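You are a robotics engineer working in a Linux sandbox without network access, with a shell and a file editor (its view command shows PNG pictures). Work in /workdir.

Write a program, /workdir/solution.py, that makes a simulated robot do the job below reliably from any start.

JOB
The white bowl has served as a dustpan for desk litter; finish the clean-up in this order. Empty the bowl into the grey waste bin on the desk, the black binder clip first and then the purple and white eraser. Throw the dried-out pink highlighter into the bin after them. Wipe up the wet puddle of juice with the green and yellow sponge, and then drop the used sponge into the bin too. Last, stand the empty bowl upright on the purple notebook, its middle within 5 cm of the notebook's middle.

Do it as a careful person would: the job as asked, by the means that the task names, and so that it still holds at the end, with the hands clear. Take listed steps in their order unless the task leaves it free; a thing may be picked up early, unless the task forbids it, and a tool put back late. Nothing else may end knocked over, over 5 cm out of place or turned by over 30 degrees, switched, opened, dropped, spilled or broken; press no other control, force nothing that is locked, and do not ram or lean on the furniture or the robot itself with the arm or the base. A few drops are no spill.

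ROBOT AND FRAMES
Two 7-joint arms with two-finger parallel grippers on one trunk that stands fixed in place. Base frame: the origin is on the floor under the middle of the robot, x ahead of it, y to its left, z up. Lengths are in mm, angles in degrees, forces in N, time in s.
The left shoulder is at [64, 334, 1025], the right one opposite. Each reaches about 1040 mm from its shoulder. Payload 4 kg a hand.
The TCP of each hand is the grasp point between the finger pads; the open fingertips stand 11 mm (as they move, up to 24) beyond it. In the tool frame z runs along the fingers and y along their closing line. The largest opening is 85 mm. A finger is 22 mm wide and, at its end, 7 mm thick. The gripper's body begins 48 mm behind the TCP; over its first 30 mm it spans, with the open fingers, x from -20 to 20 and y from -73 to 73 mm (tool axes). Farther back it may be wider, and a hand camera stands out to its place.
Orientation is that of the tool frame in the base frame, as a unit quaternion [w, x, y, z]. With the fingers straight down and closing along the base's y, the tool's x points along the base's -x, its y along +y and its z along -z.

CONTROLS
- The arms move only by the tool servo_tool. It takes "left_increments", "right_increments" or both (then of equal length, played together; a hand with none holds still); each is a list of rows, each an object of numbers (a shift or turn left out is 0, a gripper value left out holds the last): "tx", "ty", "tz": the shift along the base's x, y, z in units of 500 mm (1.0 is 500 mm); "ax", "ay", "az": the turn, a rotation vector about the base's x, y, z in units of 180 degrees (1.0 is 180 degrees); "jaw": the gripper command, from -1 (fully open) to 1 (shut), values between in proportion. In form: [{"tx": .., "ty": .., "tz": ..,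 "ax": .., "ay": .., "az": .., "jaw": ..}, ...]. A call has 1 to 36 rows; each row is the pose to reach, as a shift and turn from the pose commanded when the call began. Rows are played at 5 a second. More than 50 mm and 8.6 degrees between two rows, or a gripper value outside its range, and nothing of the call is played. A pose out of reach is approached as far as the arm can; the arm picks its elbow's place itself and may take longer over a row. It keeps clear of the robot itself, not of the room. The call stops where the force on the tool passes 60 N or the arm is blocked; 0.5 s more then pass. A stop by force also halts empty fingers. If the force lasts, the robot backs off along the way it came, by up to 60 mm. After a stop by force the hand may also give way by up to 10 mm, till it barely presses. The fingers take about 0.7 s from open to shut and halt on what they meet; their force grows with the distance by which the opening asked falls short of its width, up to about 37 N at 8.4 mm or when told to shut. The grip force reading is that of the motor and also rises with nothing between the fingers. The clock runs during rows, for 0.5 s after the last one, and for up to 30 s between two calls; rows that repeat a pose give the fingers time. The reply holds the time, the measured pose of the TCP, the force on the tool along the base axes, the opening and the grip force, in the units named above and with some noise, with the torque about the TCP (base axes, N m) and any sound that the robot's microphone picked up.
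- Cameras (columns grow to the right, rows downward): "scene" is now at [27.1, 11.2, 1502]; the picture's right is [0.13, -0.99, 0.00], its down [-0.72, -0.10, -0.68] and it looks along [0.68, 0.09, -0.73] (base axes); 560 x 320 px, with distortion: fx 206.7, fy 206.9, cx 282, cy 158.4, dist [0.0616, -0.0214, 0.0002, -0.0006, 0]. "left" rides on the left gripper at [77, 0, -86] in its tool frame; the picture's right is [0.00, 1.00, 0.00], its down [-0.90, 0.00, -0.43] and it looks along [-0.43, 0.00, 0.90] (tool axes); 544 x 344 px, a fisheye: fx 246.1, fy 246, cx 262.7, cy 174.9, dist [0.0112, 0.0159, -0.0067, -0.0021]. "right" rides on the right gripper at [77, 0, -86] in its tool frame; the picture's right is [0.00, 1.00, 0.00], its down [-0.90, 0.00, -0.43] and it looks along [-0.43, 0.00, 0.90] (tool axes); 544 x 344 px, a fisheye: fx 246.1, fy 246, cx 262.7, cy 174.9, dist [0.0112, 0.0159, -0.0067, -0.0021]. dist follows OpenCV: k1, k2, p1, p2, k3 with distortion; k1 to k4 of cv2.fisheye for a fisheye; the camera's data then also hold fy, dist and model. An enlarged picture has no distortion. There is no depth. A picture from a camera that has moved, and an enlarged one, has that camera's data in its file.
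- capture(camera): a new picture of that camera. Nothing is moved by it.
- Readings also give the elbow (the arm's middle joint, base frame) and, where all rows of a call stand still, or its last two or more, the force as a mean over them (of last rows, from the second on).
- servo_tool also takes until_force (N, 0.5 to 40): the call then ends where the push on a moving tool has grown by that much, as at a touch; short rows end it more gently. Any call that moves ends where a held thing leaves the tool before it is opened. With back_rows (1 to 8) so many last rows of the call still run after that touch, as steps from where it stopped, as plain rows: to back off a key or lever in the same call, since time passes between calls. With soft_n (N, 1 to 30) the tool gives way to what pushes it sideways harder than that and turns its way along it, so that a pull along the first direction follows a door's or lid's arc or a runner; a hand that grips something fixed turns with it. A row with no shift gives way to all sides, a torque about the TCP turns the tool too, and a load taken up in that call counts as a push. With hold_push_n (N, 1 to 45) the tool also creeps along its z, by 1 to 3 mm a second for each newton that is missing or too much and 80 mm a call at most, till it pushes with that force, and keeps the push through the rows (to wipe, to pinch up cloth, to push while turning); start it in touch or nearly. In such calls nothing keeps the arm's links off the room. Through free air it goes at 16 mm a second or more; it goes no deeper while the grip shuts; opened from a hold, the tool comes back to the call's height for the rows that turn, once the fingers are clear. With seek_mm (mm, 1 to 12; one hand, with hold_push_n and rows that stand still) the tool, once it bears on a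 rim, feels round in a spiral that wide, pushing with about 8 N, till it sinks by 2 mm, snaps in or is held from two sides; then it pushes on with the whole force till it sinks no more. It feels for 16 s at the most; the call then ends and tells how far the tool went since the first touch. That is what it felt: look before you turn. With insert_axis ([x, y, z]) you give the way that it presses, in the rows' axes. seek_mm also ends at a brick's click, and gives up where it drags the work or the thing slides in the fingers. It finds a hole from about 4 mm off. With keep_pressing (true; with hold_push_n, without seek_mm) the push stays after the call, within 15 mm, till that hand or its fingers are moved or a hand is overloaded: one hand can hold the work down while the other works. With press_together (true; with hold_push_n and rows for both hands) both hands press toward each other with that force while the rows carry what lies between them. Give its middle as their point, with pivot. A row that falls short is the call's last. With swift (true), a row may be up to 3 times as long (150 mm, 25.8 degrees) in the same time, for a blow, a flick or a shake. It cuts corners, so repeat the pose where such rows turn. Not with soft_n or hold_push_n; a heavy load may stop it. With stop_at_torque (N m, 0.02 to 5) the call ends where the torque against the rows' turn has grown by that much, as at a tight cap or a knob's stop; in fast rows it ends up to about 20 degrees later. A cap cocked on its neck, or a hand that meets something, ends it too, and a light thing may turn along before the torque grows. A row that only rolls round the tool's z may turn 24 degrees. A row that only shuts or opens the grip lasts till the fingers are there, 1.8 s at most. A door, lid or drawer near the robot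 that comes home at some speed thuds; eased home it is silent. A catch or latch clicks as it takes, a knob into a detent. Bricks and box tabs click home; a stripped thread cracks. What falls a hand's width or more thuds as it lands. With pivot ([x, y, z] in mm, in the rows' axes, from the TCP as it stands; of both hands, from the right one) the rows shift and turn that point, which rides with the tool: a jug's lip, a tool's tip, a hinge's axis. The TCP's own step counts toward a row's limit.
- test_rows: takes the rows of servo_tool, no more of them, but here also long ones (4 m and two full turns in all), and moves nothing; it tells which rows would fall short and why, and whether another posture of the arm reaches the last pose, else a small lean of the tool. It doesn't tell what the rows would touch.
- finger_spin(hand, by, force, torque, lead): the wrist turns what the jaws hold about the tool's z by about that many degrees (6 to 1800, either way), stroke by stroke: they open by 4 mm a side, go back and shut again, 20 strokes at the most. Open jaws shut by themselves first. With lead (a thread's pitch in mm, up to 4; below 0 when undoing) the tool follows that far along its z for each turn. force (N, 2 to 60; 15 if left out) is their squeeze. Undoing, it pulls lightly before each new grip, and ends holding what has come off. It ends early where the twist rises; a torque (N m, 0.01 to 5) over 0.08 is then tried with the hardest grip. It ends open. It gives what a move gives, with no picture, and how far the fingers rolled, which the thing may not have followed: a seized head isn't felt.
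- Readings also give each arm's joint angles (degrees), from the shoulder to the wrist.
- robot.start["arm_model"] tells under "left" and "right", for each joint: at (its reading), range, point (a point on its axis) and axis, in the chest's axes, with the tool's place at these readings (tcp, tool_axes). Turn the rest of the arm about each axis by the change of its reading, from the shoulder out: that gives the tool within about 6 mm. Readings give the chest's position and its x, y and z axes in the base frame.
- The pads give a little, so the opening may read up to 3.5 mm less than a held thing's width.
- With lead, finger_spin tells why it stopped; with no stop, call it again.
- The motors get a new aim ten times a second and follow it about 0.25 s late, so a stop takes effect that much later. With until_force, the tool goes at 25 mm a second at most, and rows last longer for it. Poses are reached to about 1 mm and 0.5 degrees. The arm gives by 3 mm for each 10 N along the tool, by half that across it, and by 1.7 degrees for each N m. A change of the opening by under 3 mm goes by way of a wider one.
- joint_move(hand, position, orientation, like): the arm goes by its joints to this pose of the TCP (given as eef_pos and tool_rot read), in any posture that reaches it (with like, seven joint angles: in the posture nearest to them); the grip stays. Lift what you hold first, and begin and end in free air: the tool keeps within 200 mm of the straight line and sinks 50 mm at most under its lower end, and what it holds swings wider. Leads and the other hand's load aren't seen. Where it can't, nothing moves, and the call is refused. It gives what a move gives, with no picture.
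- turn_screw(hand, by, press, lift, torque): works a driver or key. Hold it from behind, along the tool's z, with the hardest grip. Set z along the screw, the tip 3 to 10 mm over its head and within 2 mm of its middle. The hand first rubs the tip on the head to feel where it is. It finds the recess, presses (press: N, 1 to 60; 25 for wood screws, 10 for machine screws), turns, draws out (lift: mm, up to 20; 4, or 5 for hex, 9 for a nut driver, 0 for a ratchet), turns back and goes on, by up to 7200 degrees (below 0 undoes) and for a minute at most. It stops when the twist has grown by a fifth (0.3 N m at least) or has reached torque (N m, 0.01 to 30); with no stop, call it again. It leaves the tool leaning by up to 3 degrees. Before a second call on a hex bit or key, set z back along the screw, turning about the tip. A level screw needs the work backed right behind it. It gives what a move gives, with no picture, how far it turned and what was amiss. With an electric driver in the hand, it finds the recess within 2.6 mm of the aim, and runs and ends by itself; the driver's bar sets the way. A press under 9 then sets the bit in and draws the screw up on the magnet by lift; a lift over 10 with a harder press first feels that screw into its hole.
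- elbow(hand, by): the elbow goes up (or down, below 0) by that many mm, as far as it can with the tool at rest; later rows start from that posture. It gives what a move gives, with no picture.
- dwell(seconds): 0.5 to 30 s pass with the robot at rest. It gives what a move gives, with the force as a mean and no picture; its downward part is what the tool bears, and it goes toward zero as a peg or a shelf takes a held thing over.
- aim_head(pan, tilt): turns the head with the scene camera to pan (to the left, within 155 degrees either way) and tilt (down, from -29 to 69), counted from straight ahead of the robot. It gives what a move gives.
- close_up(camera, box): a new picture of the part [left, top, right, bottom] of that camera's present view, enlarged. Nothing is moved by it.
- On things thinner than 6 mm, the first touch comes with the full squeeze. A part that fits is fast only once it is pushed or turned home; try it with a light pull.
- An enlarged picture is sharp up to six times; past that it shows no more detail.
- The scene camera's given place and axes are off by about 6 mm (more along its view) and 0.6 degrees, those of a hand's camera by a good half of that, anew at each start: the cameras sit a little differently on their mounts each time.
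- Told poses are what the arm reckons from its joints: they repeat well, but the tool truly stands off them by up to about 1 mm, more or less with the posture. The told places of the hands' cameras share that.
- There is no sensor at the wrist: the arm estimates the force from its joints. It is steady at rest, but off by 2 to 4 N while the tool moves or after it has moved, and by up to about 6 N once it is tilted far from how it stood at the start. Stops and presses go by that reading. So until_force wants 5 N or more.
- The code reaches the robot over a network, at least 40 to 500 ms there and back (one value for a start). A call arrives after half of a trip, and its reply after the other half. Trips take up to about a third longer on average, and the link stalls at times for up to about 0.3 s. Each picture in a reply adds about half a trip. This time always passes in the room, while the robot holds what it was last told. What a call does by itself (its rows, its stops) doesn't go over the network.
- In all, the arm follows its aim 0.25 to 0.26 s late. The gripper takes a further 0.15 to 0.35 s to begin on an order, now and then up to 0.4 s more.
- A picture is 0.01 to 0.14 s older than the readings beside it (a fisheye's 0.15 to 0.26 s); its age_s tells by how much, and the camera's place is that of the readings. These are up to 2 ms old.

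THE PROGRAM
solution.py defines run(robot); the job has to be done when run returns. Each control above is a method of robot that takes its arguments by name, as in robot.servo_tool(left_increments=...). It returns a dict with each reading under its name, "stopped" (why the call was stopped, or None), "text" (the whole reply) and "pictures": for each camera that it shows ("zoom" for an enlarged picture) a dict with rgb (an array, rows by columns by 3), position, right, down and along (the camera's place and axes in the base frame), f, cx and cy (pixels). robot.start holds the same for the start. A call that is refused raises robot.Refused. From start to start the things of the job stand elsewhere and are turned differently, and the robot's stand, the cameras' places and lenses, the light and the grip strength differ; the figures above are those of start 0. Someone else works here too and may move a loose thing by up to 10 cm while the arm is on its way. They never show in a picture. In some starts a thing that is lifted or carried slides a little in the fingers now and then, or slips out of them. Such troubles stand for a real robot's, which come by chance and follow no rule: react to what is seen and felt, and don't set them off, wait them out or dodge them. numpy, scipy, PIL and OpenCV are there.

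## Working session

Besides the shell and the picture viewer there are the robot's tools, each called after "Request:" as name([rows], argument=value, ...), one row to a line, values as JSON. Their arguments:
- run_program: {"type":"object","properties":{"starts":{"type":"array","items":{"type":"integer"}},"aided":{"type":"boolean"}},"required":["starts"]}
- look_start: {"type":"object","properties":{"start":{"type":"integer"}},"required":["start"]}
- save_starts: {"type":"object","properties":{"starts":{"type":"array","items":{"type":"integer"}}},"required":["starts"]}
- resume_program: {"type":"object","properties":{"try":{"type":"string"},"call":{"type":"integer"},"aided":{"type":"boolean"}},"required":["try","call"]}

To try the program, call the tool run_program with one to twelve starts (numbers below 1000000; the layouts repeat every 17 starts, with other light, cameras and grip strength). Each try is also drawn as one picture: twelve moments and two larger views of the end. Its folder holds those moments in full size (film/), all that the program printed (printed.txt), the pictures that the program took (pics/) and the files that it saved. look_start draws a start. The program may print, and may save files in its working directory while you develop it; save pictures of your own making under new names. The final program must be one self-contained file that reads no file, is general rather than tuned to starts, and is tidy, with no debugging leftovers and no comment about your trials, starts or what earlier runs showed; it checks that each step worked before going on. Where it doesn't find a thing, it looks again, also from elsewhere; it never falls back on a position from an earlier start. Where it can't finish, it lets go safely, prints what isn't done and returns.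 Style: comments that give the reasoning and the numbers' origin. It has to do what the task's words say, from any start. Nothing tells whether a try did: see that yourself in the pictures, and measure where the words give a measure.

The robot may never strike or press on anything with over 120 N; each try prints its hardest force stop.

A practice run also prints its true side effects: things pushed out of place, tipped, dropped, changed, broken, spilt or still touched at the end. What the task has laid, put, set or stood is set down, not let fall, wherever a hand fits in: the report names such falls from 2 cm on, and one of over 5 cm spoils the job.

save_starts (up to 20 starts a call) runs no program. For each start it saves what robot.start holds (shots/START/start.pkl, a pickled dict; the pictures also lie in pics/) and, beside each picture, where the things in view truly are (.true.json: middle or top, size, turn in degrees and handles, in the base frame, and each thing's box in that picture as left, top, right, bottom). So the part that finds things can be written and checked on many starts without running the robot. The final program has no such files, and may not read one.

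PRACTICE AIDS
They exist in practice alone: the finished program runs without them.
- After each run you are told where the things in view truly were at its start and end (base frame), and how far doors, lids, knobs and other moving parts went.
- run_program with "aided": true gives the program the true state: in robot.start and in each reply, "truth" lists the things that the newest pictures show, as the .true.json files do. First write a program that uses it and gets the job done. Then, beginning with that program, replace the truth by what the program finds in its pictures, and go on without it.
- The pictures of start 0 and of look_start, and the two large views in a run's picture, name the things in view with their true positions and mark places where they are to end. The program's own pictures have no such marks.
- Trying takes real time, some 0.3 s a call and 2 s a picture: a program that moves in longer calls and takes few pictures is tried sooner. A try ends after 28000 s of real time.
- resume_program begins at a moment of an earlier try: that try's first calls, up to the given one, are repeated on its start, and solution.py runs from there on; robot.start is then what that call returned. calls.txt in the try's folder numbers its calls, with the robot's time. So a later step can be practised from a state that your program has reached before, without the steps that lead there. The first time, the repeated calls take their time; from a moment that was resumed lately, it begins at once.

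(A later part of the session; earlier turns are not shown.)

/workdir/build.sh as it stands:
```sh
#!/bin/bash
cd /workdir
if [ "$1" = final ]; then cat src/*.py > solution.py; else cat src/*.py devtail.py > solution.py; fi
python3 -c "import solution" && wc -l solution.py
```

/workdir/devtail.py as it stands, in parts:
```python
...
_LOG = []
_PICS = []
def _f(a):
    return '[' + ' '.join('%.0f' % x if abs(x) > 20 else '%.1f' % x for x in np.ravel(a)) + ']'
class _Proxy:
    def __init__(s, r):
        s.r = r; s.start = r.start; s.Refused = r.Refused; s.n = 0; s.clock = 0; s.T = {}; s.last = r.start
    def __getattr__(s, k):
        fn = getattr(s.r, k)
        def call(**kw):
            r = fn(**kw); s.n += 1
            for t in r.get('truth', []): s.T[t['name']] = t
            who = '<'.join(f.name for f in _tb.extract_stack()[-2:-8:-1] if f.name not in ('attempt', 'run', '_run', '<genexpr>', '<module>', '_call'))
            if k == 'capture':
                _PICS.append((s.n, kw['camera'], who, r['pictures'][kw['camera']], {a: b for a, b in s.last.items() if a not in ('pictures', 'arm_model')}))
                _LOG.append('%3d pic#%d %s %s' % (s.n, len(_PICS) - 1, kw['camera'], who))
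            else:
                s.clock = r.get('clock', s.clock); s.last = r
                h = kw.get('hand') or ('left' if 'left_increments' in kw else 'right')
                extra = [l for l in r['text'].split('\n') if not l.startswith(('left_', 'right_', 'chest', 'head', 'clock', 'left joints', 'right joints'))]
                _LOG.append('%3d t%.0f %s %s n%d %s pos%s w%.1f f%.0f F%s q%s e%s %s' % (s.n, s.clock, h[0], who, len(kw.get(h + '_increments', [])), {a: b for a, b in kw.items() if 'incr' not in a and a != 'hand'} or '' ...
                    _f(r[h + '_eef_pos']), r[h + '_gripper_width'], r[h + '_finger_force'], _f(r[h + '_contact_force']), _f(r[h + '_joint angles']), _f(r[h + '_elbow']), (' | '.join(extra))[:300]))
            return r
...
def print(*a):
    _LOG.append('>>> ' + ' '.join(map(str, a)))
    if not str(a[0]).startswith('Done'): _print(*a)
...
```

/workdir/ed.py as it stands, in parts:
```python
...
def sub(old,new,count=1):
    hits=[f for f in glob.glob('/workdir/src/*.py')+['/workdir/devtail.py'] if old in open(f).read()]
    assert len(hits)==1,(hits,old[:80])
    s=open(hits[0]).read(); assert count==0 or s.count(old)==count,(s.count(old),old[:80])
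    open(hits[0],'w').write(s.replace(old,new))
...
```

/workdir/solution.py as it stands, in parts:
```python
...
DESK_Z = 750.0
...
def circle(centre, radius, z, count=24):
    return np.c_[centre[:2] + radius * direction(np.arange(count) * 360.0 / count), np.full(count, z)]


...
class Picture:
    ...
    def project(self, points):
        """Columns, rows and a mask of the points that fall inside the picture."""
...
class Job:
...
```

```bash
cd /workdir; head -c 29000 src/50_job.py
```

```text
# ---------------------------------------------------------------- the job

# All litter is gripped across its second size. tint: how its (red, yellow) differ from grey, and from the litter that is
# in the bin before it; opening: on the way down; squeeze: what the fingers are then told (the sponge gets about 6 N);
# slides: places along it that may be gripped; tips: heights of the fingertips over what it lies on, the best first
# (the sponge's stay high, so that they don't scrape the desk in wiping).
Thing = namedtuple('Thing', 'name size find tint opening squeeze slides tips')
CLIP = Thing('binder clip', CLIP_SIZE, find_clip, None, 41, 0, (0,), np.arange(3, 14, 1.5))
ERASER = Thing('eraser', ERASER_SIZE, find_eraser, (0, -1), 38, 0, (-8, 0, 8), np.arange(2.5, 17, 1.5))
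HIGHLIGHTER = Thing('highlighter', HIGHLIGHTER_SIZE, find_highlighter, (1, 0.6), 32, 0, range(-48, 49, 12), (3, 4.5, 6, 7.5))
SPONGE = Thing('sponge', SPONGE_SIZE, find_sponge, (-0.7, 0.7), 82, 43, (-22, 0, 22), (12, 15))
BOWL = Thing('bowl', None, None, None, 36, 0, None, None)
# What a hand holds: its pose, the thing's middle and heading, and the opening, all at the grip; corners in the tool frame.
Held = namedtuple('Held', 'thing grasp centre angle width corners')

NOTEBOOK_TOP = DESK_Z + NOTEBOOK_SIZE[2]
# Out of the other arm's way and out of the scene camera's view of the desk.
PARKED = {'left': np.array([380.0, 400, 1170, 60, 0, 0]), 'right': np.array([300.0, -620, 1150, -140, 0, 0])}
# Points on each arm's side of the desk whose views, some 400 mm across, together cover it.
LOOKOUTS = {'left': ((480, 400), (640, 400), (500, -150)), 'right': ((500, -200), (680, -120), (500, -520), (680, -420))}
ATTEMPTS = 10


def wall_grips(foot):
    """Grips on the wall of a bowl that stands at `foot`: a row for each way of holding it, a column for each side.

    The tips go down to 20 mm over the foot, where the wall's radius is 50.5 mm and it leans out by 32 degrees along
    the pads. So deep, the curved wall hooks behind the pads; held at its rim, a bowl that slides a little tips out.
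    The hand camera may be on either side, and the hand may swivel about the pads' middle.
    """
    ways = []
    for yaw, swivel in itertools.product((-90, 90), (-20, -10, 0, 10, 20)):
        straight = backed(np.array([50.5, 0, 20, yaw, 32, 0]), fingertip(15))
        ways.append(pose_of(straight[:3], orientation(straight) * Rotation.from_euler('y', swivel, degrees=True), yaw))
    return np.array([[carried(way, 0, foot, side) for side in range(-180, 541, 15)] for way in ways])


class Job:
    def __init__(self, robot):
        self.robot, self.desk = robot, Desk()
        self.left, self.right = Arm(robot, 'left', self.desk), Arm(robot, 'right', self.desk)
        self.scene_error = np.zeros(6)
        self.sighted = {}               # the last sighting of each thing that has not been touched since
        self.blocked = []               # where the fingers met something unseen, such as a brush of the desk's colour
        self.notebook = None
        self.wet = np.empty((0, 2))     # points of the puddle that have not been seen dry

    # -- keeping track

    def scene(self):
        picture = Picture(self.robot.capture(camera='scene')['pictures']['scene'], self.scene_error)
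        for arm in (self.left, self.right):
            arm.hide_in(picture)
        return picture

    def update(self, picture, accuracy):
        """Follow the bin and the bowl, which someone may move; a shift within the picture's accuracy is none."""
        for name, find in (('bin', find_bin), ('bowl', find_bowl)):
            place = getattr(self.desk, name)
            seen = place is not None and find(picture, square(place, 130))
            if seen and distance(seen.centre, place) > accuracy:
                setattr(self.desk, name, seen.centre)
        return picture

    def watch(self):
        return self.update(self.scene(), 15)

    def views(self, arm, near):
        """Pictures from one place after another, beginning where the thing is most likely to be."""
        yield self.update(arm.look_at(np.r_[near[:2], DESK_Z], 430, turn=45), 4)
        yield self.watch()
        for spot in LOOKOUTS[arm.name]:
            yield self.update(arm.look_at(np.r_[spot, DESK_Z], 430, turn=90), 4)

    def locate(self, thing, picture, box=WORK_AREA):
        if thing is BOWL:
            raised = self.notebook and find_bowl(picture, square(self.notebook.centre, 90), NOTEBOOK_TOP)
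            return raised or find_bowl(picture, box)
        if thing is CLIP:       # the desk holds other small black things, so it has to lie where bare wood was
            seen = find_clip(picture, box, lambda spot: self.desk.in_bowl(spot) or self.desk.share_bare(spot, 10) > 0.9)
        else:
            seen = thing.find(picture, box, self.desk.holds)
        if seen and thing in (CLIP, ERASER) and not self.desk.in_bowl(seen.centre):     # it lies lower than was assumed
            z = DESK_Z + thing.size[2] / 2
            return seen._replace(centre=picture.onto(np.r_[seen.centre, z + BOWL_FLOOR], z)[:2])
        return seen

    def search(self, arm, thing):
        near = self.desk.bowl if thing is BOWL and self.desk.bowl is not None else arm.pose
        seen = self.sighted.pop(thing.name, None) or first(self.locate(thing, picture) for picture in self.views(arm, near))
        if seen is None:
            raise NotDone('the %s is nowhere to be seen' % thing.name)
        return seen

    def look_into_bin(self, turn=0):
        """From 240 mm over the rim, which then fits the picture; the whole bottom shows from there."""
        for turn in (turn, 90):
            picture = self.right.look_at(np.r_[self.desk.bin, BIN_TOP - 60], 300, turn)
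            if find_bin(picture, square(self.desk.bin, 130)):
                return self.update(picture, 0)
        raise Mishap('the bin is not where it was')

    def overviews(self):
        """Pictures that take no move of an arm. The hands start high over the desk and look straight down."""
        self.robot.aim_head(pan=0, tilt=50)
        yield self.left.picture()
        yield self.scene()
        yield self.right.picture()
        for pan in (-20, 20):
            self.robot.aim_head(pan=pan, tilt=50)
            picture = self.scene()
            self.robot.aim_head(pan=0, tilt=50)
            yield picture

    def survey(self):
        """Find the bin and the bowl, and use them to learn how the right hand's and the scene's cameras sit."""
        waste_bin = first(map(find_bin, self.overviews()))
        if waste_bin is None:
            raise NotDone('the bin is nowhere to be seen')
        self.desk.bin = waste_bin.centre
        self.left.go(PARKED['left'])
        self.sighted[BOWL.name] = find_bowl(self.right.picture()) or find_bowl(self.scene())
        self.desk.bowl = self.search(self.right, BOWL).centre
        # Four quarter turns over the bowl, with the fingertips 45 mm over the bin's rim.
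        bearing = heading(self.desk.bowl - self.right.shoulder[:2])
        yaws = bearing - np.array([45, 135, 225, 315])
        pictures = []
        for yaw in sorted(yaws, key=lambda yaw: abs(yaw - self.right.pose[3])):
            self.right.go(self.right.within_reach(np.r_[self.desk.bowl, BIN_TOP + 56, yaw, 0, 0]))
            pictures.append(self.update(self.right.picture(), 0))
        sightings = [(picture, find_bowl(picture, square(self.desk.bowl, 30))) for picture in pictures]
        error, misfit = hand_camera_error(sightings) if all(bowl for _, bowl in sightings) else (None, np.inf)
        if misfit > 1.2:        # it is about 0.4 mm for a bowl that stays put
            self.desk.bowl = None
            raise Mishap('the bowl did not stay in its place')
        self.right.mount_error = error
        for picture in pictures:
            picture.calibrate(error)
            self.desk.note_bare(picture)
        self.update(pictures[-1], 0)
        for thing in (CLIP, HIGHLIGHTER, SPONGE):
            self.sighted[thing.name] = first(self.locate(thing, picture) for picture in reversed(pictures))
        self.wet = self.puddle_in(pictures)
        scene = self.scene()
        self.look_into_bin()
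        pairs = [(np.r_[seen.centre, z], true) for seen, z, true in
                 ((find_bin(scene), BIN_TOP - 2, self.desk.bin), (find_bowl(scene), DESK_Z + BOWL_HEIGHT - 2, self.desk.bowl))
                 if seen and distance(seen.centre, true) < 35]
        if pairs:
            self.scene_error = scene_camera_error(scene, *map(np.array, zip(*pairs)))
        scene.calibrate(self.scene_error)
        self.notebook = find_notebook(scene)

    def puddle_in(self, pictures):
        """The points of the largest wet patch in any of the pictures."""
        patches = [patch for picture in pictures for patch in find_juice(picture, WORK_AREA, self.desk.holds) if patch.area > 1000]
        return max(patches, key=lambda patch: patch.area).points if patches else np.empty((0, 2))

    # -- picking up

    def best_grasp(self, arm, poses, cost, thing):
        """The cheapest of the poses, with the open hand judged all the way down from the hover; None if none will do."""
        cost = cost + sum(8 * (distance(poses, spot) < 20) for spot in self.blocked) + arm.effort(poses) + np.max(
            [arm.strain(backed(poses, by), thing.opening, mind_bowl=thing is not BOWL) for by in (0, 30, 65, HOVER)], axis=0)
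        return poses[cost.argmin()] if np.isfinite(cost.min()) else None

    def middle_of(self, thing, seen):
        if thing is BOWL:
            return np.r_[seen.centre, seen.points[0, 2] + 2 - BOWL_HEIGHT]        # the middle of its foot
        return np.r_[seen.centre, DESK_Z + BOWL_FLOOR * self.desk.in_bowl(seen.centre) + thing.size[2] / 2]

    def plan_pinch(self, thing, seen):
        """A grip across a thing, leaning and sliding along it as far as its neighbours ask for."""
        arm, middle = self.right, self.middle_of(thing, seen)
        self.desk.map_clutter(without=(seen, thing.size))
        choices = np.array([(slide, tips, yaw, *lean) for slide, tips, yaw, lean in
                            itertools.product(thing.slides, thing.tips, arm.yaws(seen.angle, 180), LEANS)])
        poses = np.c_[middle + choices[:, :1] * np.r_[direction(seen.angle), 0], choices[:, 2:]]
        poses = backed(poses, fingertip(thing.size[1]) - thing.size[2] / 2 + choices[:, 1])
        return self.best_grasp(arm, poses, 0.04 * abs(choices[:, 0]) + 0.7 * (choices[:, 1] - thing.tips[0]), thing)

    def lifting_strain(self, poses):
        """For the hand at a standing bowl: the worst strain on the ways straight up with it and back along the fingers without it."""
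        self.desk.clutter_distance[:] = 100      # what the bowl stands on is no clutter
        arm, flat = self.left, poses.reshape(-1, 6)
        up = np.r_[UP, 0, 0, 0]
        strain = np.max([arm.strain(way, BOWL.opening, mind_bowl=False) for way in (flat, flat + 100 * up, backed(flat, 70))], axis=0)
        # A last resort: a nearly straight wrist, which may flip over as the elbow sags, or a pose that has to change on the way up.
        return (strain + 20 * ~arm.posture(flat, least_bend=40)[2] + 10 * ~arm.posture(flat + 220 * up)[2]).reshape(poses.shape[:-1])

    def standing_cost(self, poses, turns):
        """The cost of standing the bowl on the notebook, best from the robot's side, away from the clutter, and with little turning."""
        return self.lifting_strain(poses) + 0.02 * (poses[..., 0] - self.notebook.centre[0]) + 0.03 * abs(turns)

    def plan_wall_grip(self, thing, seen):
        """A grip on the bowl with which it can also be lifted over the bin and stood on the notebook."""
        self.desk.bowl = seen.centre
        poses = wall_grips(self.middle_of(thing, seen))
        cost = self.lifting_strain(poses) + 0.01 * distance(poses, self.left.shoulder)
        if self.notebook:
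            ends = wall_grips(np.r_[self.notebook.centre, NOTEBOOK_TOP])[:, None]
            cost += self.standing_cost(ends, ends[..., 3] - poses[:, :, None, 3]).min(axis=2)
        self.desk.map_clutter()
        return self.best_grasp(self.left, poses.reshape(-1, 6), cost.ravel(), thing)

    def approach(self, arm, thing):
        """Hover over a thing until it is seen to be where it was expected; returns that sighting, its picture and the grasp."""
        plan = self.plan_wall_grip if thing is BOWL else self.plan_pinch
        seen, picture = self.search(arm, thing), None
        for _ in range(5):
            grasp = plan(thing, seen)
            if grasp is None:
                self.make_room(thing)
            hover = backed(grasp, HOVER)
            if picture is None or not np.allclose(arm.pose, hover, atol=10):
                arm.go(hover, thing.opening)
            if picture is not None:
                return seen, picture, grasp
            self.watch()
            picture = self.update(arm.picture(), 0)
            expected, seen = seen, self.locate(thing, picture, square(seen.centre, 120))
            if seen is None:
                raise Mishap('the %s is not where it was' % thing.name)
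            if distance(seen.centre, expected.centre) > 15 or abs(wrap(seen.angle - expected.angle, 180)) > 20:
                picture = None
        raise Mishap('the %s does not stay in its place' % thing.name)

    def make_room(self, thing):
        """Once the bowl is empty, the left hand may take it up early and wait with it low over the notebook."""
        if thing in (CLIP, ERASER, BOWL) or self.desk.bowl is None:
            raise Mishap('there is no room for the hand at the %s' % thing.name)
        self.attempt(self.left, BOWL, self.hold_over_notebook)
        raise Mishap('the bowl was in the way')

    def pick_up(self, arm, thing):
        if thing is BOWL:
            self.right.go(PARKED['right'])
        seen, picture, grasp = self.approach(arm, thing)
        arm.move([backed(grasp, 70), grasp], step=10, until_force=GUARD)
        if np.linalg.norm(arm.pose[:3] - grasp[:3]) > 5:
            self.blocked.append(grasp)
            raise Mishap('the fingers met something above the %s' % thing.name)
        arm.grip(thing.squeeze)
        arm.heard_thud, self.blocked = False, []
        middle = self.middle_of(thing, seen)
        if thing is BOWL:
            corners = np.vstack([circle(middle, radius, middle[2] + height, 12) for radius, height in BOWL_OUTSIDE[[0, 2, 5]]])
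        else:
            corners = middle + about_vertical(seen.angle).apply(np.array(list(itertools.product((-1, 0, 1), (-1, 1), (-1, 1)))) * thing.size / 2)
        arm.held = Held(thing, grasp, middle, seen.angle, arm.opening, orientation(grasp).inv().apply(corners - grasp[:3]))
        self.check_grip(arm)
        if thing is BOWL:
            self.desk.bowl = None
        rider = thing is CLIP and self.locate(ERASER, picture, square(seen.centre, 120))
        if rider and distance(rider.centre, seen.centre) < 45:
            self.shed(rider)
        else:
            arm.move([backed(grasp, HOVER) if thing is not BOWL else grasp + (0, 0, 60, 0, 0, 0)], step=25)
        self.check_grip(arm)

    def holding(self, arm):
        """Whether the thing is still in the hand. Shut fingers tell; the sponge, too soft for that, has to be seen."""
        if arm.held and arm.held.thing is SPONGE:
            patch = np.array([[(x, y, 0) for y in range(-12, 13, 4)] for x in range(-30, 31, 4)], float)
            colours, seen = arm.picture().sample(arm.pose[:3] + patch @ orientation(arm.pose).inv().as_matrix())
            return (is_sponge(colours) & seen).mean() > 0.3
        return arm.held is not None and arm.opening > 1.5

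    def check_grip(self, arm):
        if not self.holding(arm):
            raise Mishap('the %s is not in the hand' % arm.held.thing.name)

    def plan_shedding(self, held, eraser):
        """Lift clip and eraser 30 mm, turn them inside the bowl, then lean by 44 degrees towards the handles or across them.

        The eraser slides at about 35 degrees, and the lift lets the 40 mm long handles dip. The turn brings the lean
        to a side that is within reach and away from the bin.
        """
        handles = held.angle + 180 * (direction(held.angle) @ (eraser.centre - held.centre[:2]) < 0)
        pivot = np.r_[(held.centre[:2] + eraser.centre) / 2, DESK_Z]
        choices, paths = list(itertools.product(range(-180, 181, 20), SIDES, (0, 12))), []
        for turn, side, rise in choices:
            turning = [carried(held.grasp, pivot, pivot + 30 * UP, turn * part) for part in (0, 1 / 3, 2 / 3, 1)]
            leaning = np.r_[0, 0, rise, 0, 44 * direction(handles + turn + side)]
            paths.append(turning + [turning[-1] + leaning * part for part in (0.25, 0.5, 0.75, 1)])
        cost = self.right.strain(np.reshape(paths, (-1, 6)), held.width).reshape(len(paths), -1).max(axis=1)
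        homeward = np.array(paths)[:, -1, 4:] @ direction(heading(self.right.shoulder - pivot))     # this winds the wrist up
        cost += np.abs(choices) @ (0.015, 0.015, 0.05) + 0.1 * np.maximum(homeward, 0)
        _LOG.append('      shed %s %.1f' % (choices[cost.argmin()], cost.min()))
        return paths[cost.argmin()] if np.isfinite(cost.min()) else None

    def shed(self, eraser):
        """Tip the eraser off the clip's wire handles, on which it would ride along to the bin."""
        arm = self.right
        path = self.plan_shedding(arm.held, eraser)
        if path:
            # Then upright again and up to the hover, set back so that the clip does not hide the bowl's bottom.
            hover = backed(path[3], HOVER - 30) - np.r_[orientation(path[3]).apply([15, 0, 0]), 0, 0, 0]
            arm.move([*path, path[-1], path[-1], path[-1] + (0, 0, 25, 0, 0, 0), hover], step=15)
            self.check_grip(arm)
            # On the handles it would be half as far from the camera, and so look far too large to be found.
            self.sighted[ERASER.name] = self.locate(ERASER, self.update(arm.picture(), 0), square(eraser.centre, 120))
        if not self.sighted.get(ERASER.name):
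            self.put_back(arm)
            raise Mishap('the eraser was not seen to stay behind')

    def put_back(self, arm):
        """Set the held thing down where it was taken from, and draw back."""
        grasp, thing = arm.held.grasp, arm.held.thing
        arm.move(arm.route(grasp + (0, 0, 70, 0, 0, 0)))
        arm.move([grasp], step=5, until_force=GUARD)
        arm.held = None
        arm.grip(thing.opening)
        arm.move([backed(arm.pose, HOVER)], step=25)

    # -- what is done with a thing in the hand

    def in_bin(self, thing, picture):
        view = TopView(picture, square(self.desk.bin, BIN_RADIUS), DESK_Z + 12, 1.5)
        inner = distance(view.points, self.desk.bin) < BIN_FOOT_RADIUS
        bottom, wall = view.seen & inner, view.seen & ~inner
        if not (bottom.any() and wall.any()):
            return False
        if thing is CLIP:       # black on the dark bottom: only its wires show, as thin lines well above the grain
            lines = cv2.morphologyEx(view.light, cv2.MORPH_TOPHAT, view.disc(5))[bottom]
            return lines.max() > 0.05 + 2.5 * np.percentile(lines, 90)
        # Colours fade in there, so they are held against the bin's own grey: 0.15 or more with the thing, under 0.1 without.
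        colour = cv2.GaussianBlur(view.colour[..., :2], (0, 0), 2)
        tinted = (colour[bottom] - np.median(colour[wall], axis=0)) @ thing.tint > 0.12
        return tinted.sum() * view.step**2 > 150

    def landed_in_bin(self, thing):
        """What is too dark to be seen in there has still landed in it if it was heard to fall and the bin was under the hand."""
        spot = self.right.pose
        return (self.in_bin(thing, self.look_into_bin())
                or self.right.heard_thud and distance(spot, self.desk.bin) < BIN_FOOT_RADIUS
                or self.in_bin(thing, self.look_into_bin(turn=90)))

    def plan_release(self):
        """A pose over the bin, and how far the hand can go down from it: a long fall may jolt the light bin out of place.

        The fall is left at 120 mm or more, so that the landing is heard.
        """
        arm = self.right
        choices = np.array([(shift, yaw, *lean) for shift in range(-40, 41, 10) for yaw in arm.pose[3] + np.arange(-60, 61, 30)
                            for lean in LEANS])
        poses = np.c_[np.tile([*self.desk.bin, BIN_TOP + 60], (len(choices), 1)), choices[:, 1:]]
        poses[:, :2] -= orientation(poses).apply(choices[:, :1] * (1, 0, 0) + (0, 0, -50))[:, :2]
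        depths = np.array([0, 40, 70, 100, 130, 160, 190])
        strain = np.maximum.accumulate([arm.strain(poses - (0, 0, depth, 0, 0, 0), WIDE_OPEN) for depth in depths])
        cost = np.where(depths[:, None] > 60, strain + arm.effort(poses) - 0.04 * depths[:, None], np.inf)
        if not np.isfinite(cost.min()):
            raise NotDone('the bin is out of reach')
        level, best = np.unravel_index(cost.argmin(), cost.shape)
        return poses[best], depths[level]

    def throw_away(self):
        arm, thing = self.right, self.right.held.thing
        scene = self.watch()
        if not find_bin(scene, square(self.desk.bin, 15)):
            self.look_into_bin()
        expected = self.desk.bin
        above, depth = self.plan_release()
        arm.go(above)
        self.check_grip(arm)
        self.watch()
        self.update(arm.picture(), 0)
        if distance(self.desk.bin, expected) > 20:
            raise Mishap('the bin has been moved')
        above[:2] += self.desk.bin - expected
        arm.move([above, above - (0, 0, depth, 0, 0, 0)], step=10, until_force=GUARD)
        if arm.pose[2] > BIN_TOP:
            raise Mishap('the hand did not get into the bin')
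        arm.held = None
        arm.grip(WIDE_OPEN)
        arm.move([above], step=25)
        if not self.landed_in_bin(thing):
            raise Mishap('the %s is not to be seen in the bin' % thing.name)

    def plan_lanes(self):
        """Poses at the ends of lanes that cover the wet points, in the direction that is clearest and shortest.

        The sponge goes broadside, pushed by a finger, and laps over the puddle's edge and over the last lane.
        """
        arm, best = self.right, (np.inf, None)
        held = arm.held
        self.desk.map_clutter(without=(Blob(held.centre[:2], held.angle), SPONGE_SIZE))
        for angle, lap in itertools.product(arm.yaws(held.grasp[3], 15), (18, 8)):
            turn = angle - held.grasp[3]
            across, along = direction(held.angle + turn), direction(held.angle + turn + 90)
            u, v = self.wet @ along, self.wet @ across
            spare = max(np.ptp(v) / 2 + lap - SPONGE_SIZE[0] / 2, 0)
            lanes = (v.min() + v.max()) / 2 + np.linspace(-spare, spare, int(np.ceil(spare / 25)) + 1)
            ends = (u.min() + 12 - lap, u.max() - 12 + lap)
            spots = [lane * across + end * along for k, lane in enumerate(lanes) for end in ends[::(-1)**k]]
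            poses = np.array([carried(held.grasp, held.centre, np.r_[spot, held.centre[2]], turn) for spot in spots])
            way = spaced([poses[0] + (0, 0, 60, 0, 0, 0), *poses], 20) + (0, 0, GAPS_WANTED[0], 0, 0, 0)
            cost = arm.strain(way, held.width).max() + 0.02 * len(way) + arm.effort(poses)[0] - 0.1 * lap
            best = min(best, (cost, poses), key=lambda option: option[0])
        return best[1]

    def check_puddle(self, turn):
        """Keep of the wet points those that are not seen as dry wood, and add whatever juice shows round them."""
        middle = self.wet.mean(axis=0)
        picture = self.update(self.right.look_at(np.r_[middle, DESK_Z], 330, turn), 0)
        colours, seen = picture.sample(np.c_[self.wet, np.full(len(self.wet), DESK_Z)][None], cv2.GaussianBlur(picture.colour, (0, 0), 1.5))
        unsure = self.wet[~(seen & (is_wood(colours) | is_juice(colours)))[0]]
        patches = find_juice(picture, square(middle, 130), lambda spot: self.desk.share_bare(spot, 10) > 0.9)
        self.wet = np.vstack([unsure] + [patch.points for patch in patches])
        return len(self.wet) * 1.5**2 > 60      # less is a drop

    def wipe(self):
        arm = self.right
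        if not len(self.wet):
            self.wet = next(filter(len, (self.puddle_in([picture]) for picture in self.views(arm, arm.pose))), self.wet)
        if not len(self.wet):
            raise NotDone('the puddle is nowhere to be seen')
        self.check_puddle(0)
        for round_ in range(5):
            self.watch()
            poses = self.plan_lanes()
            if poses is None:
                self.make_room(SPONGE)
            arm.go(poses[0] + (0, 0, 45, 0, 0, 0))
            if arm.move([poses[0] - (0, 0, 8, 0, 0, 0)], step=5, until_force=5):
                raise Mishap('the sponge did not touch the desk')
            # There and back again, at 60 mm a second and with a light push.
            for pose in [*poses[1:], *poses[-2::-1]]:
                if not arm.move([np.r_[pose[:2], arm.pose[2], pose[3:]]], step=12, hold_push_n=5):
                    raise Mishap('the wiping was stopped')
            arm.move([arm.pose + (0, 0, 80, 0, 0, 0)], step=25)
            self.check_grip(arm)
            if not self.check_puddle(90 * (round_ % 2)):
                return
        raise NotDone('some juice is left')

    def hold_over_notebook(self):
        """Bring the bowl to 50 mm over the notebook's middle; returns the pose that would stand it there."""
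        arm = self.left
        held, pose = arm.held, None
        for _ in range(4):
            seen = find_notebook(self.watch()) or find_notebook(arm.picture())
            if pose is not None and (seen is None or distance(seen.centre, self.notebook.centre) < 15):
                return pose
            self.notebook = seen or self.notebook or first(map(find_notebook, self.views(arm, np.array(LOOKOUTS['left'][0]))))
            if self.notebook is None:
                raise NotDone('the notebook is nowhere to be seen')
            turns = np.arange(-300, 301, 15)
            poses = np.array([carried(held.grasp, held.centre, np.r_[self.notebook.centre, NOTEBOOK_TOP], turn) for turn in turns])
            cost = self.standing_cost(poses, turns)
            if not np.isfinite(cost.min()):
                raise NotDone('the notebook is out of reach')
            pose = poses[cost.argmin()]
            arm.go(pose + (0, 0, 50, 0, 0, 0), step=30)      # gently: it weighs 3 N and is held far off its middle
            self.check_grip(arm)
        raise Mishap('the notebook does not stay in its place')

    def stand_bowl(self):
        arm = self.left
        pose = self.hold_over_notebook()
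        # The bowl droops in the fingers and so lands up to 15 mm early; a stop above that may be noise and is tried again.
        for _ in range(3):
            if arm.move([pose - (0, 0, 12, 0, 0, 0)], step=3, until_force=5):
                raise Mishap('the bowl did not touch the notebook')
            if arm.pose[2] < pose[2] + 15:
                break
        arm.held = None
        arm.grip(BOWL.opening)
        arm.move([backed(arm.pose, 70), backed(arm.pose, 70) + (0, 0, 50, 0, 0, 0)], step=20)
        for turn in (0, 90):
            picture = arm.look_at(np.r_[self.notebook.centre, NOTEBOOK_TOP], 400, turn)
            notebook = find_notebook(picture)
            self.notebook = notebook or self.notebook
            self.sighted[BOWL.name] = bowl = self.locate(BOWL, picture)
            if bowl and notebook and distance(bowl.centre, notebook.centre) < 35:       # 50 are allowed
                return
        raise Mishap('the bowl is not seen upright on the middle of the notebook')

    # -- the order of things

    def recover(self, arm):
        """After a mishap, draw the hand back from the desk; tells whether what it held has slipped into the bin."""
        lost = arm.held and not self.holding(arm) and arm.held.thing
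        if lost:
            arm.held = None
        if arm.pose[2] < DESK_Z + HOVER:
            arm.move([backed(arm.pose, HOVER)], lost.opening if lost else None, step=20)
        return lost and arm is self.right and arm.pose[2] > BIN_TOP and self.landed_in_bin(lost)

    def attempt(self, arm, thing, use):
        """Get hold of a thing and use it; after a miss, a slip or a surprise, look for it anew and begin again."""
        reason = None
        for _ in range(ATTEMPTS):
            try:
                if reason and self.recover(arm) and use == self.throw_away:
                    return None
                if thing and not arm.held:
                    self.pick_up(arm, thing)
                return use()
            except Mishap as mishap:
                reason = str(mishap)
                print('Trying again:', reason)
        raise NotDone(reason)

    def steps(self):
    
```

```bash
cd /workdir; tail -n 62 src/50_job.py; cat ed.py; cat dev.py; cat lg.py; cat pm.py; ls runs/035_start365; cat solution.py | head -40
```

```text
            self.sighted[BOWL.name] = bowl = self.locate(BOWL, picture)
            if bowl and notebook and distance(bowl.centre, notebook.centre) < 35:       # 50 are allowed
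                return
        raise Mishap('the bowl is not seen upright on the middle of the notebook')

    # -- the order of things

    def recover(self, arm):
        """After a mishap, draw the hand back from the desk; tells whether what it held has slipped into the bin."""
        lost = arm.held and not self.holding(arm) and arm.held.thing
        if lost:
            arm.held = None
        if arm.pose[2] < DESK_Z + HOVER:
            arm.move([backed(arm.pose, HOVER)], lost.opening if lost else None, step=20)
        return lost and arm is self.right and arm.pose[2] > BIN_TOP and self.landed_in_bin(lost)

    def attempt(self, arm, thing, use):
        """Get hold of a thing and use it; after a miss, a slip or a surprise, look for it anew and begin again."""
        reason = None
        for _ in range(ATTEMPTS):
            try:
                if reason and self.recover(arm) and use == self.throw_away:
                    return None
                if thing and not arm.held:
                    self.pick_up(arm, thing)
                return use()
            except Mishap as mishap:
                reason = str(mishap)
                print('Trying again:', reason)
        raise NotDone(reason)

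    def steps(self):
        return [('find the bin and the bowl', self.right, None, self.survey),
                ('put the binder clip into the bin', self.right, CLIP, self.throw_away),
                ('put the eraser into the bin', self.right, ERASER, self.throw_away),
                ('throw the highlighter into the bin', self.right, HIGHLIGHTER, self.throw_away),
                ('wipe up the juice', self.right, SPONGE, self.wipe),
                ('drop the sponge into the bin', self.right, SPONGE, self.throw_away),
                ('stand the bowl on the notebook', self.left, BOWL, self.stand_bowl)]

    def clear_hands(self):
        for arm in (self.right, self.left):
            try:
                if self.holding(arm):
                    self.put_back(arm)
                arm.held = None
                if self.desk.bin is not None:
                    arm.go(PARKED[arm.name])
            except (Mishap, self.robot.Refused) as trouble:
                print('The %s arm stays where it is: %s' % (arm.name, trouble))


def run(robot):
    job = Job(robot)
    to_do = job.steps()
    try:
        while to_do:
            job.attempt(*to_do[0][1:])
            print('Done:', to_do.pop(0)[0])
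    except (NotDone, Mishap, robot.Refused) as trouble:
        print('Giving up: %s. Not done: %s.' % (trouble, '; '.join(step[0] for step in to_do)))
    job.clear_hands()
import glob
def sub(old,new,count=1):
    hits=[f for f in glob.glob('/workdir/src/*.py')+['/workdir/devtail.py'] if old in open(f).read()]
    assert len(hits)==1,(hits,old[:80])
    s=open(hits[0]).read(); assert count==0 or s.count(old)==count,(s.count(old),old[:80])
    open(hits[0],'w').write(s.replace(old,new))
def between(a,b,new):
    hits=[f for f in glob.glob('/workdir/src/*.py') if a in open(f).read()]
    assert len(hits)==1,(hits,a)
    s=open(hits[0]).read(); assert s.count(a)==1,a; i=s.index(a); j=s.index(b,i+1) if b else len(s)
    open(hits[0],'w').write(s[:i]+new+s[j:])
import glob,pickle,json,numpy as np,cv2
def lib():
    import types; m=types.ModuleType('sol')
    src=''.join(open(f).read() for f in sorted(glob.glob('/workdir/src/*.py')))
    open('/tmp/sol_dev.py','w').write(src)
    exec(compile(src,'/tmp/sol_dev.py','exec'),m.__dict__); return m
def starts():
    from tools_truth import truth
    for d in sorted(glob.glob('shots/*'),key=lambda s:int(s.split('/')[1])):
        s=int(d.split('/')[1]); yield s,pickle.load(open(d+'/start.pkl','rb')),truth(s)
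def collected():
    for f in sorted(glob.glob('runs/007_*/data.pkl')):
        yield f.split('/')[1][9:],[e for e in pickle.load(open(f,'rb')) if e[0]!='log']
# compact log: python3 lg.py rundir from_pattern to_pattern
import sys,re
L=open(sys.argv[1]+'/log.txt').read().split('\n'); a=sys.argv[2] if len(sys.argv)>2 else ''; b=sys.argv[3] if len(sys.argv)>3 else '~~~'
on=False
for l in L:
    if not on and a in l: on=True
    if on:
        if 'update:' in l and '-u' not in sys.argv or 'scene<' in l or ('route:' in l and '-r' not in sys.argv): continue
        l=l.replace('servo<move<','').replace('<pick_up','').replace('right picture<','').replace('right hand out of reach, approached as far as the arm can: row 1','')
        if '-q' not in sys.argv: l=re.sub(r' q\[[^]]*\]','',l)
        print(l.strip()[:230])
        if b in l: break
# python3 pm.py rundir cols scale idx...   montage of the program's pictures
import sys,pickle,cv2,numpy as np
P=pickle.load(open(sys.argv[1]+'/pics.pkl','rb')); cols=int(sys.argv[2]); sc=float(sys.argv[3])
idx=[int(a) for a in sys.argv[4:]] or range(len(P)); ims=[]
for i in idx:
    n,c,who,p,_=P[i]; im=cv2.resize(p['rgb'][:,:,::-1],(int(544*sc),int(344*sc)),interpolation=cv2.INTER_AREA if sc<1 else cv2.INTER_CUBIC).copy()
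    cv2.putText(im,f"#{i} {who.split('<')[1] if '<' in who else who}",(3,14),0,.45,(0,255,255)); ims.append(im)
while len(ims)%cols: ims.append(ims[0]*0)
cv2.imwrite('/workdir/view/a.png',np.vstack([np.hstack(ims[i:i+cols]) for i in range(0,len(ims),cols)]))
calls.txt
film
film.png
pics
printed.txt
solution.py
z.pkl
"""Desk clean-up: bowl contents, highlighter and sponge into the bin, puddle wiped, bowl on the notebook.

The right hand clears and wipes; the left hand, which alone reaches the notebook, carries the bowl.
Lengths are in mm and angles in degrees, in the base frame. A hand pose is the vector
[x, y, z, yaw, lean_x, lean_y]: the TCP, the turn about the vertical (0: hand camera on the
robot's side) and how far the wrist leans away from the vertical towards x and y.
"""
import contextlib
import itertools
from collections import namedtuple

import cv2
import numpy as np
from scipy import ndimage, optimize
from scipy.spatial.transform import Rotation

# Sizes of the furniture and of the things of the job, as measured on them.
DESK_Z = 750.0
BIN_HEIGHT, BIN_RADIUS, BIN_FOOT_RADIUS = 270.0, 120.0, 95.0
BIN_TOP = DESK_Z + BIN_HEIGHT
BOWL_HEIGHT, BOWL_RADIUS, BOWL_FLOOR = 68.0, 75.0, 8.0
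# Walls as (radius, height) pairs. The bowl's is read off its silhouette and is 4 mm thick.
BIN_OUTSIDE = np.array([(BIN_FOOT_RADIUS, 0), (BIN_RADIUS, BIN_HEIGHT), (0, BIN_HEIGHT)])
BIN_INSIDE = np.array([(0, 4), (BIN_FOOT_RADIUS - 7, 4), (BIN_RADIUS - 10, BIN_HEIGHT)])
BOWL_OUTSIDE = np.array([(32, 0), (51, 18), (61, 30), (68, 42), (73, 55), (75, 68), (0, 68)], float)
BOWL_INSIDE = np.array([(0, 8), (30, 8), (37, 12), (48, 21), (57.5, 32), (64, 43), (69, 55), (71, 68)], float)
NOTEBOOK_SIZE = (210.0, 155.0, 13.0)
SPONGE_SIZE = (90.0, 60.0, 32.0)
HIGHLIGHTER_SIZE = (122.0, 17.0, 17.0)
ERASER_SIZE, SLEEVE_LENGTH = (62.0, 22.0, 12.0), 40.0       # the sleeve is its purple part
CLIP_SIZE = (20.0, 32.0, 17.0)          # the black body; the wire handles continue its first axis
CLUTTER_HEIGHT = 60.0                   # the record player, the tallest neighbour of the job's things
# The part of the desk's plane that is searched (x from, x to, y from, y to): what the arms can reach.
WORK_AREA = (280.0, 880.0, -800.0, 760.0)
UP = np.array([0.0, 0.0, 1.0])
CUBE = np.array(list(itertools.product((-1, 1), repeat=3)))


class NotDone(Exception):
    """A step cannot be done or cannot be confirmed."""
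```

```bash
cd /workdir; tail -n 40 solution.py; python3 -c "
import pickle
z=pickle.load(open('runs/035_start365/z.pkl','rb'))
print(type(z), z.keys() if hasattr(z,'keys') else len(z))
"; cat runs/035_start365/printed.txt | head -20
```

```text
    def steps(self):
        return [('find the bin and the bowl', self.right, None, self.survey),
                ('put the binder clip into the bin', self.right, CLIP, self.throw_away),
                ('put the eraser into the bin', self.right, ERASER, self.throw_away),
                ('throw the highlighter into the bin', self.right, HIGHLIGHTER, self.throw_away),
                ('wipe up the juice', self.right, SPONGE, self.wipe),
                ('drop the sponge into the bin', self.right, SPONGE, self.throw_away),
                ('stand the bowl on the notebook', self.left, BOWL, self.stand_bowl)]

    def clear_hands(self):
        for arm in (self.right, self.left):
            try:
                if self.holding(arm):
                    self.put_back(arm)
                arm.held = None
                if self.desk.bin is not None:
                    arm.go(PARKED[arm.name])
            except (Mishap, self.robot.Refused) as trouble:
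                print('The %s arm stays where it is: %s' % (arm.name, trouble))


def run(robot):
    job = Job(robot)
    to_do = job.steps()
    try:
        while to_do:
            job.attempt(*to_do[0][1:])
            print('Done:', to_do.pop(0)[0])
    except (NotDone, Mishap, robot.Refused) as trouble:
        print('Giving up: %s. Not done: %s.' % (trouble, '; '.join(step[0] for step in to_do)))
    job.clear_hands()

def run(robot):
    import pickle
    p = Picture(robot.capture(camera='right')['pictures']['right'])
    u, v, _ = p.project(circle(np.array([480., 91]), 95, DESK_Z))
    r = robot.close_up(camera='right', box=[int(u.min()), int(v.min()), int(u.max()), int(v.max())])
    z = r['pictures']['zoom']; print({k: (x.shape if k == 'rgb' else x) for k, x in z.items()}, list(r), r['text'][:300])
    pickle.dump(z, open('z.pkl', 'wb'))
<class 'dict'> dict_keys(['position', 'right', 'down', 'along', 'f', 'cx', 'cy', 'age_s', 'rgb'])
{'position': array([ 459.9,   94.6, 1259.7]), 'right': array([0.9653, 0.2522, 0.067 ]), 'down': array([ 0.2335, -0.9494,  0.2097]), 'along': array([ 0.1165, -0.1867, -0.9755]), 'f': 1375.8, 'cx': 321.5, 'cy': 560.1, 'age_s': 0.243, 'rgb': (544, 544, 3)} ['stopped', 'text', '5.59 times; it has an f, cx and cy of its own', 'pictures'] 5.59 times; it has an f, cx and cy of its own
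```

```bash
cd /workdir; cat > /tmp/e1.py <<'EOF'
from ed import *
sub("""            if k == 'capture':
                _PICS""","""            if k == 'close_up':
                _PICS.append((s.n, 'zoom', who, r['pictures']['zoom'], {'bin': _JOB[0].desk.bin, 'err': _JOB[0].right.mount_error}))
                _LOG.append('%3d pic#%d zoom %s' % (s.n, len(_PICS) - 1, who))
            elif k == 'capture':
                _PICS""")
sub("_PICS = []\n","_PICS = []\n_JOB = [None]\n_init = Job.__init__\ndef _init2(s, r):\n    _init(s, r); _JOB[0] = s\nJob.__init__ = _init2\n")
EOF
PYTHONPATH=. python3 /tmp/e1.py; ./build.sh; cat >> solution.py <<'EOF'

_look = Job.look_into_bin
def _look2(s, turn=0):
    p = _look(s, turn)
    u, v, _ = p.project(circle(s.desk.bin, 85, DESK_Z))
    s.robot.close_up(camera='right', box=[int(u.min()), int(v.min()), int(u.max()), int(v.max())])
    return p
Job.look_into_bin = _look2
_steps = Job.steps
Job.steps = lambda s: _steps(s)[:2]
Job.clear_hands = lambda s: None
EOF
```

```text
1365 solution.py
```

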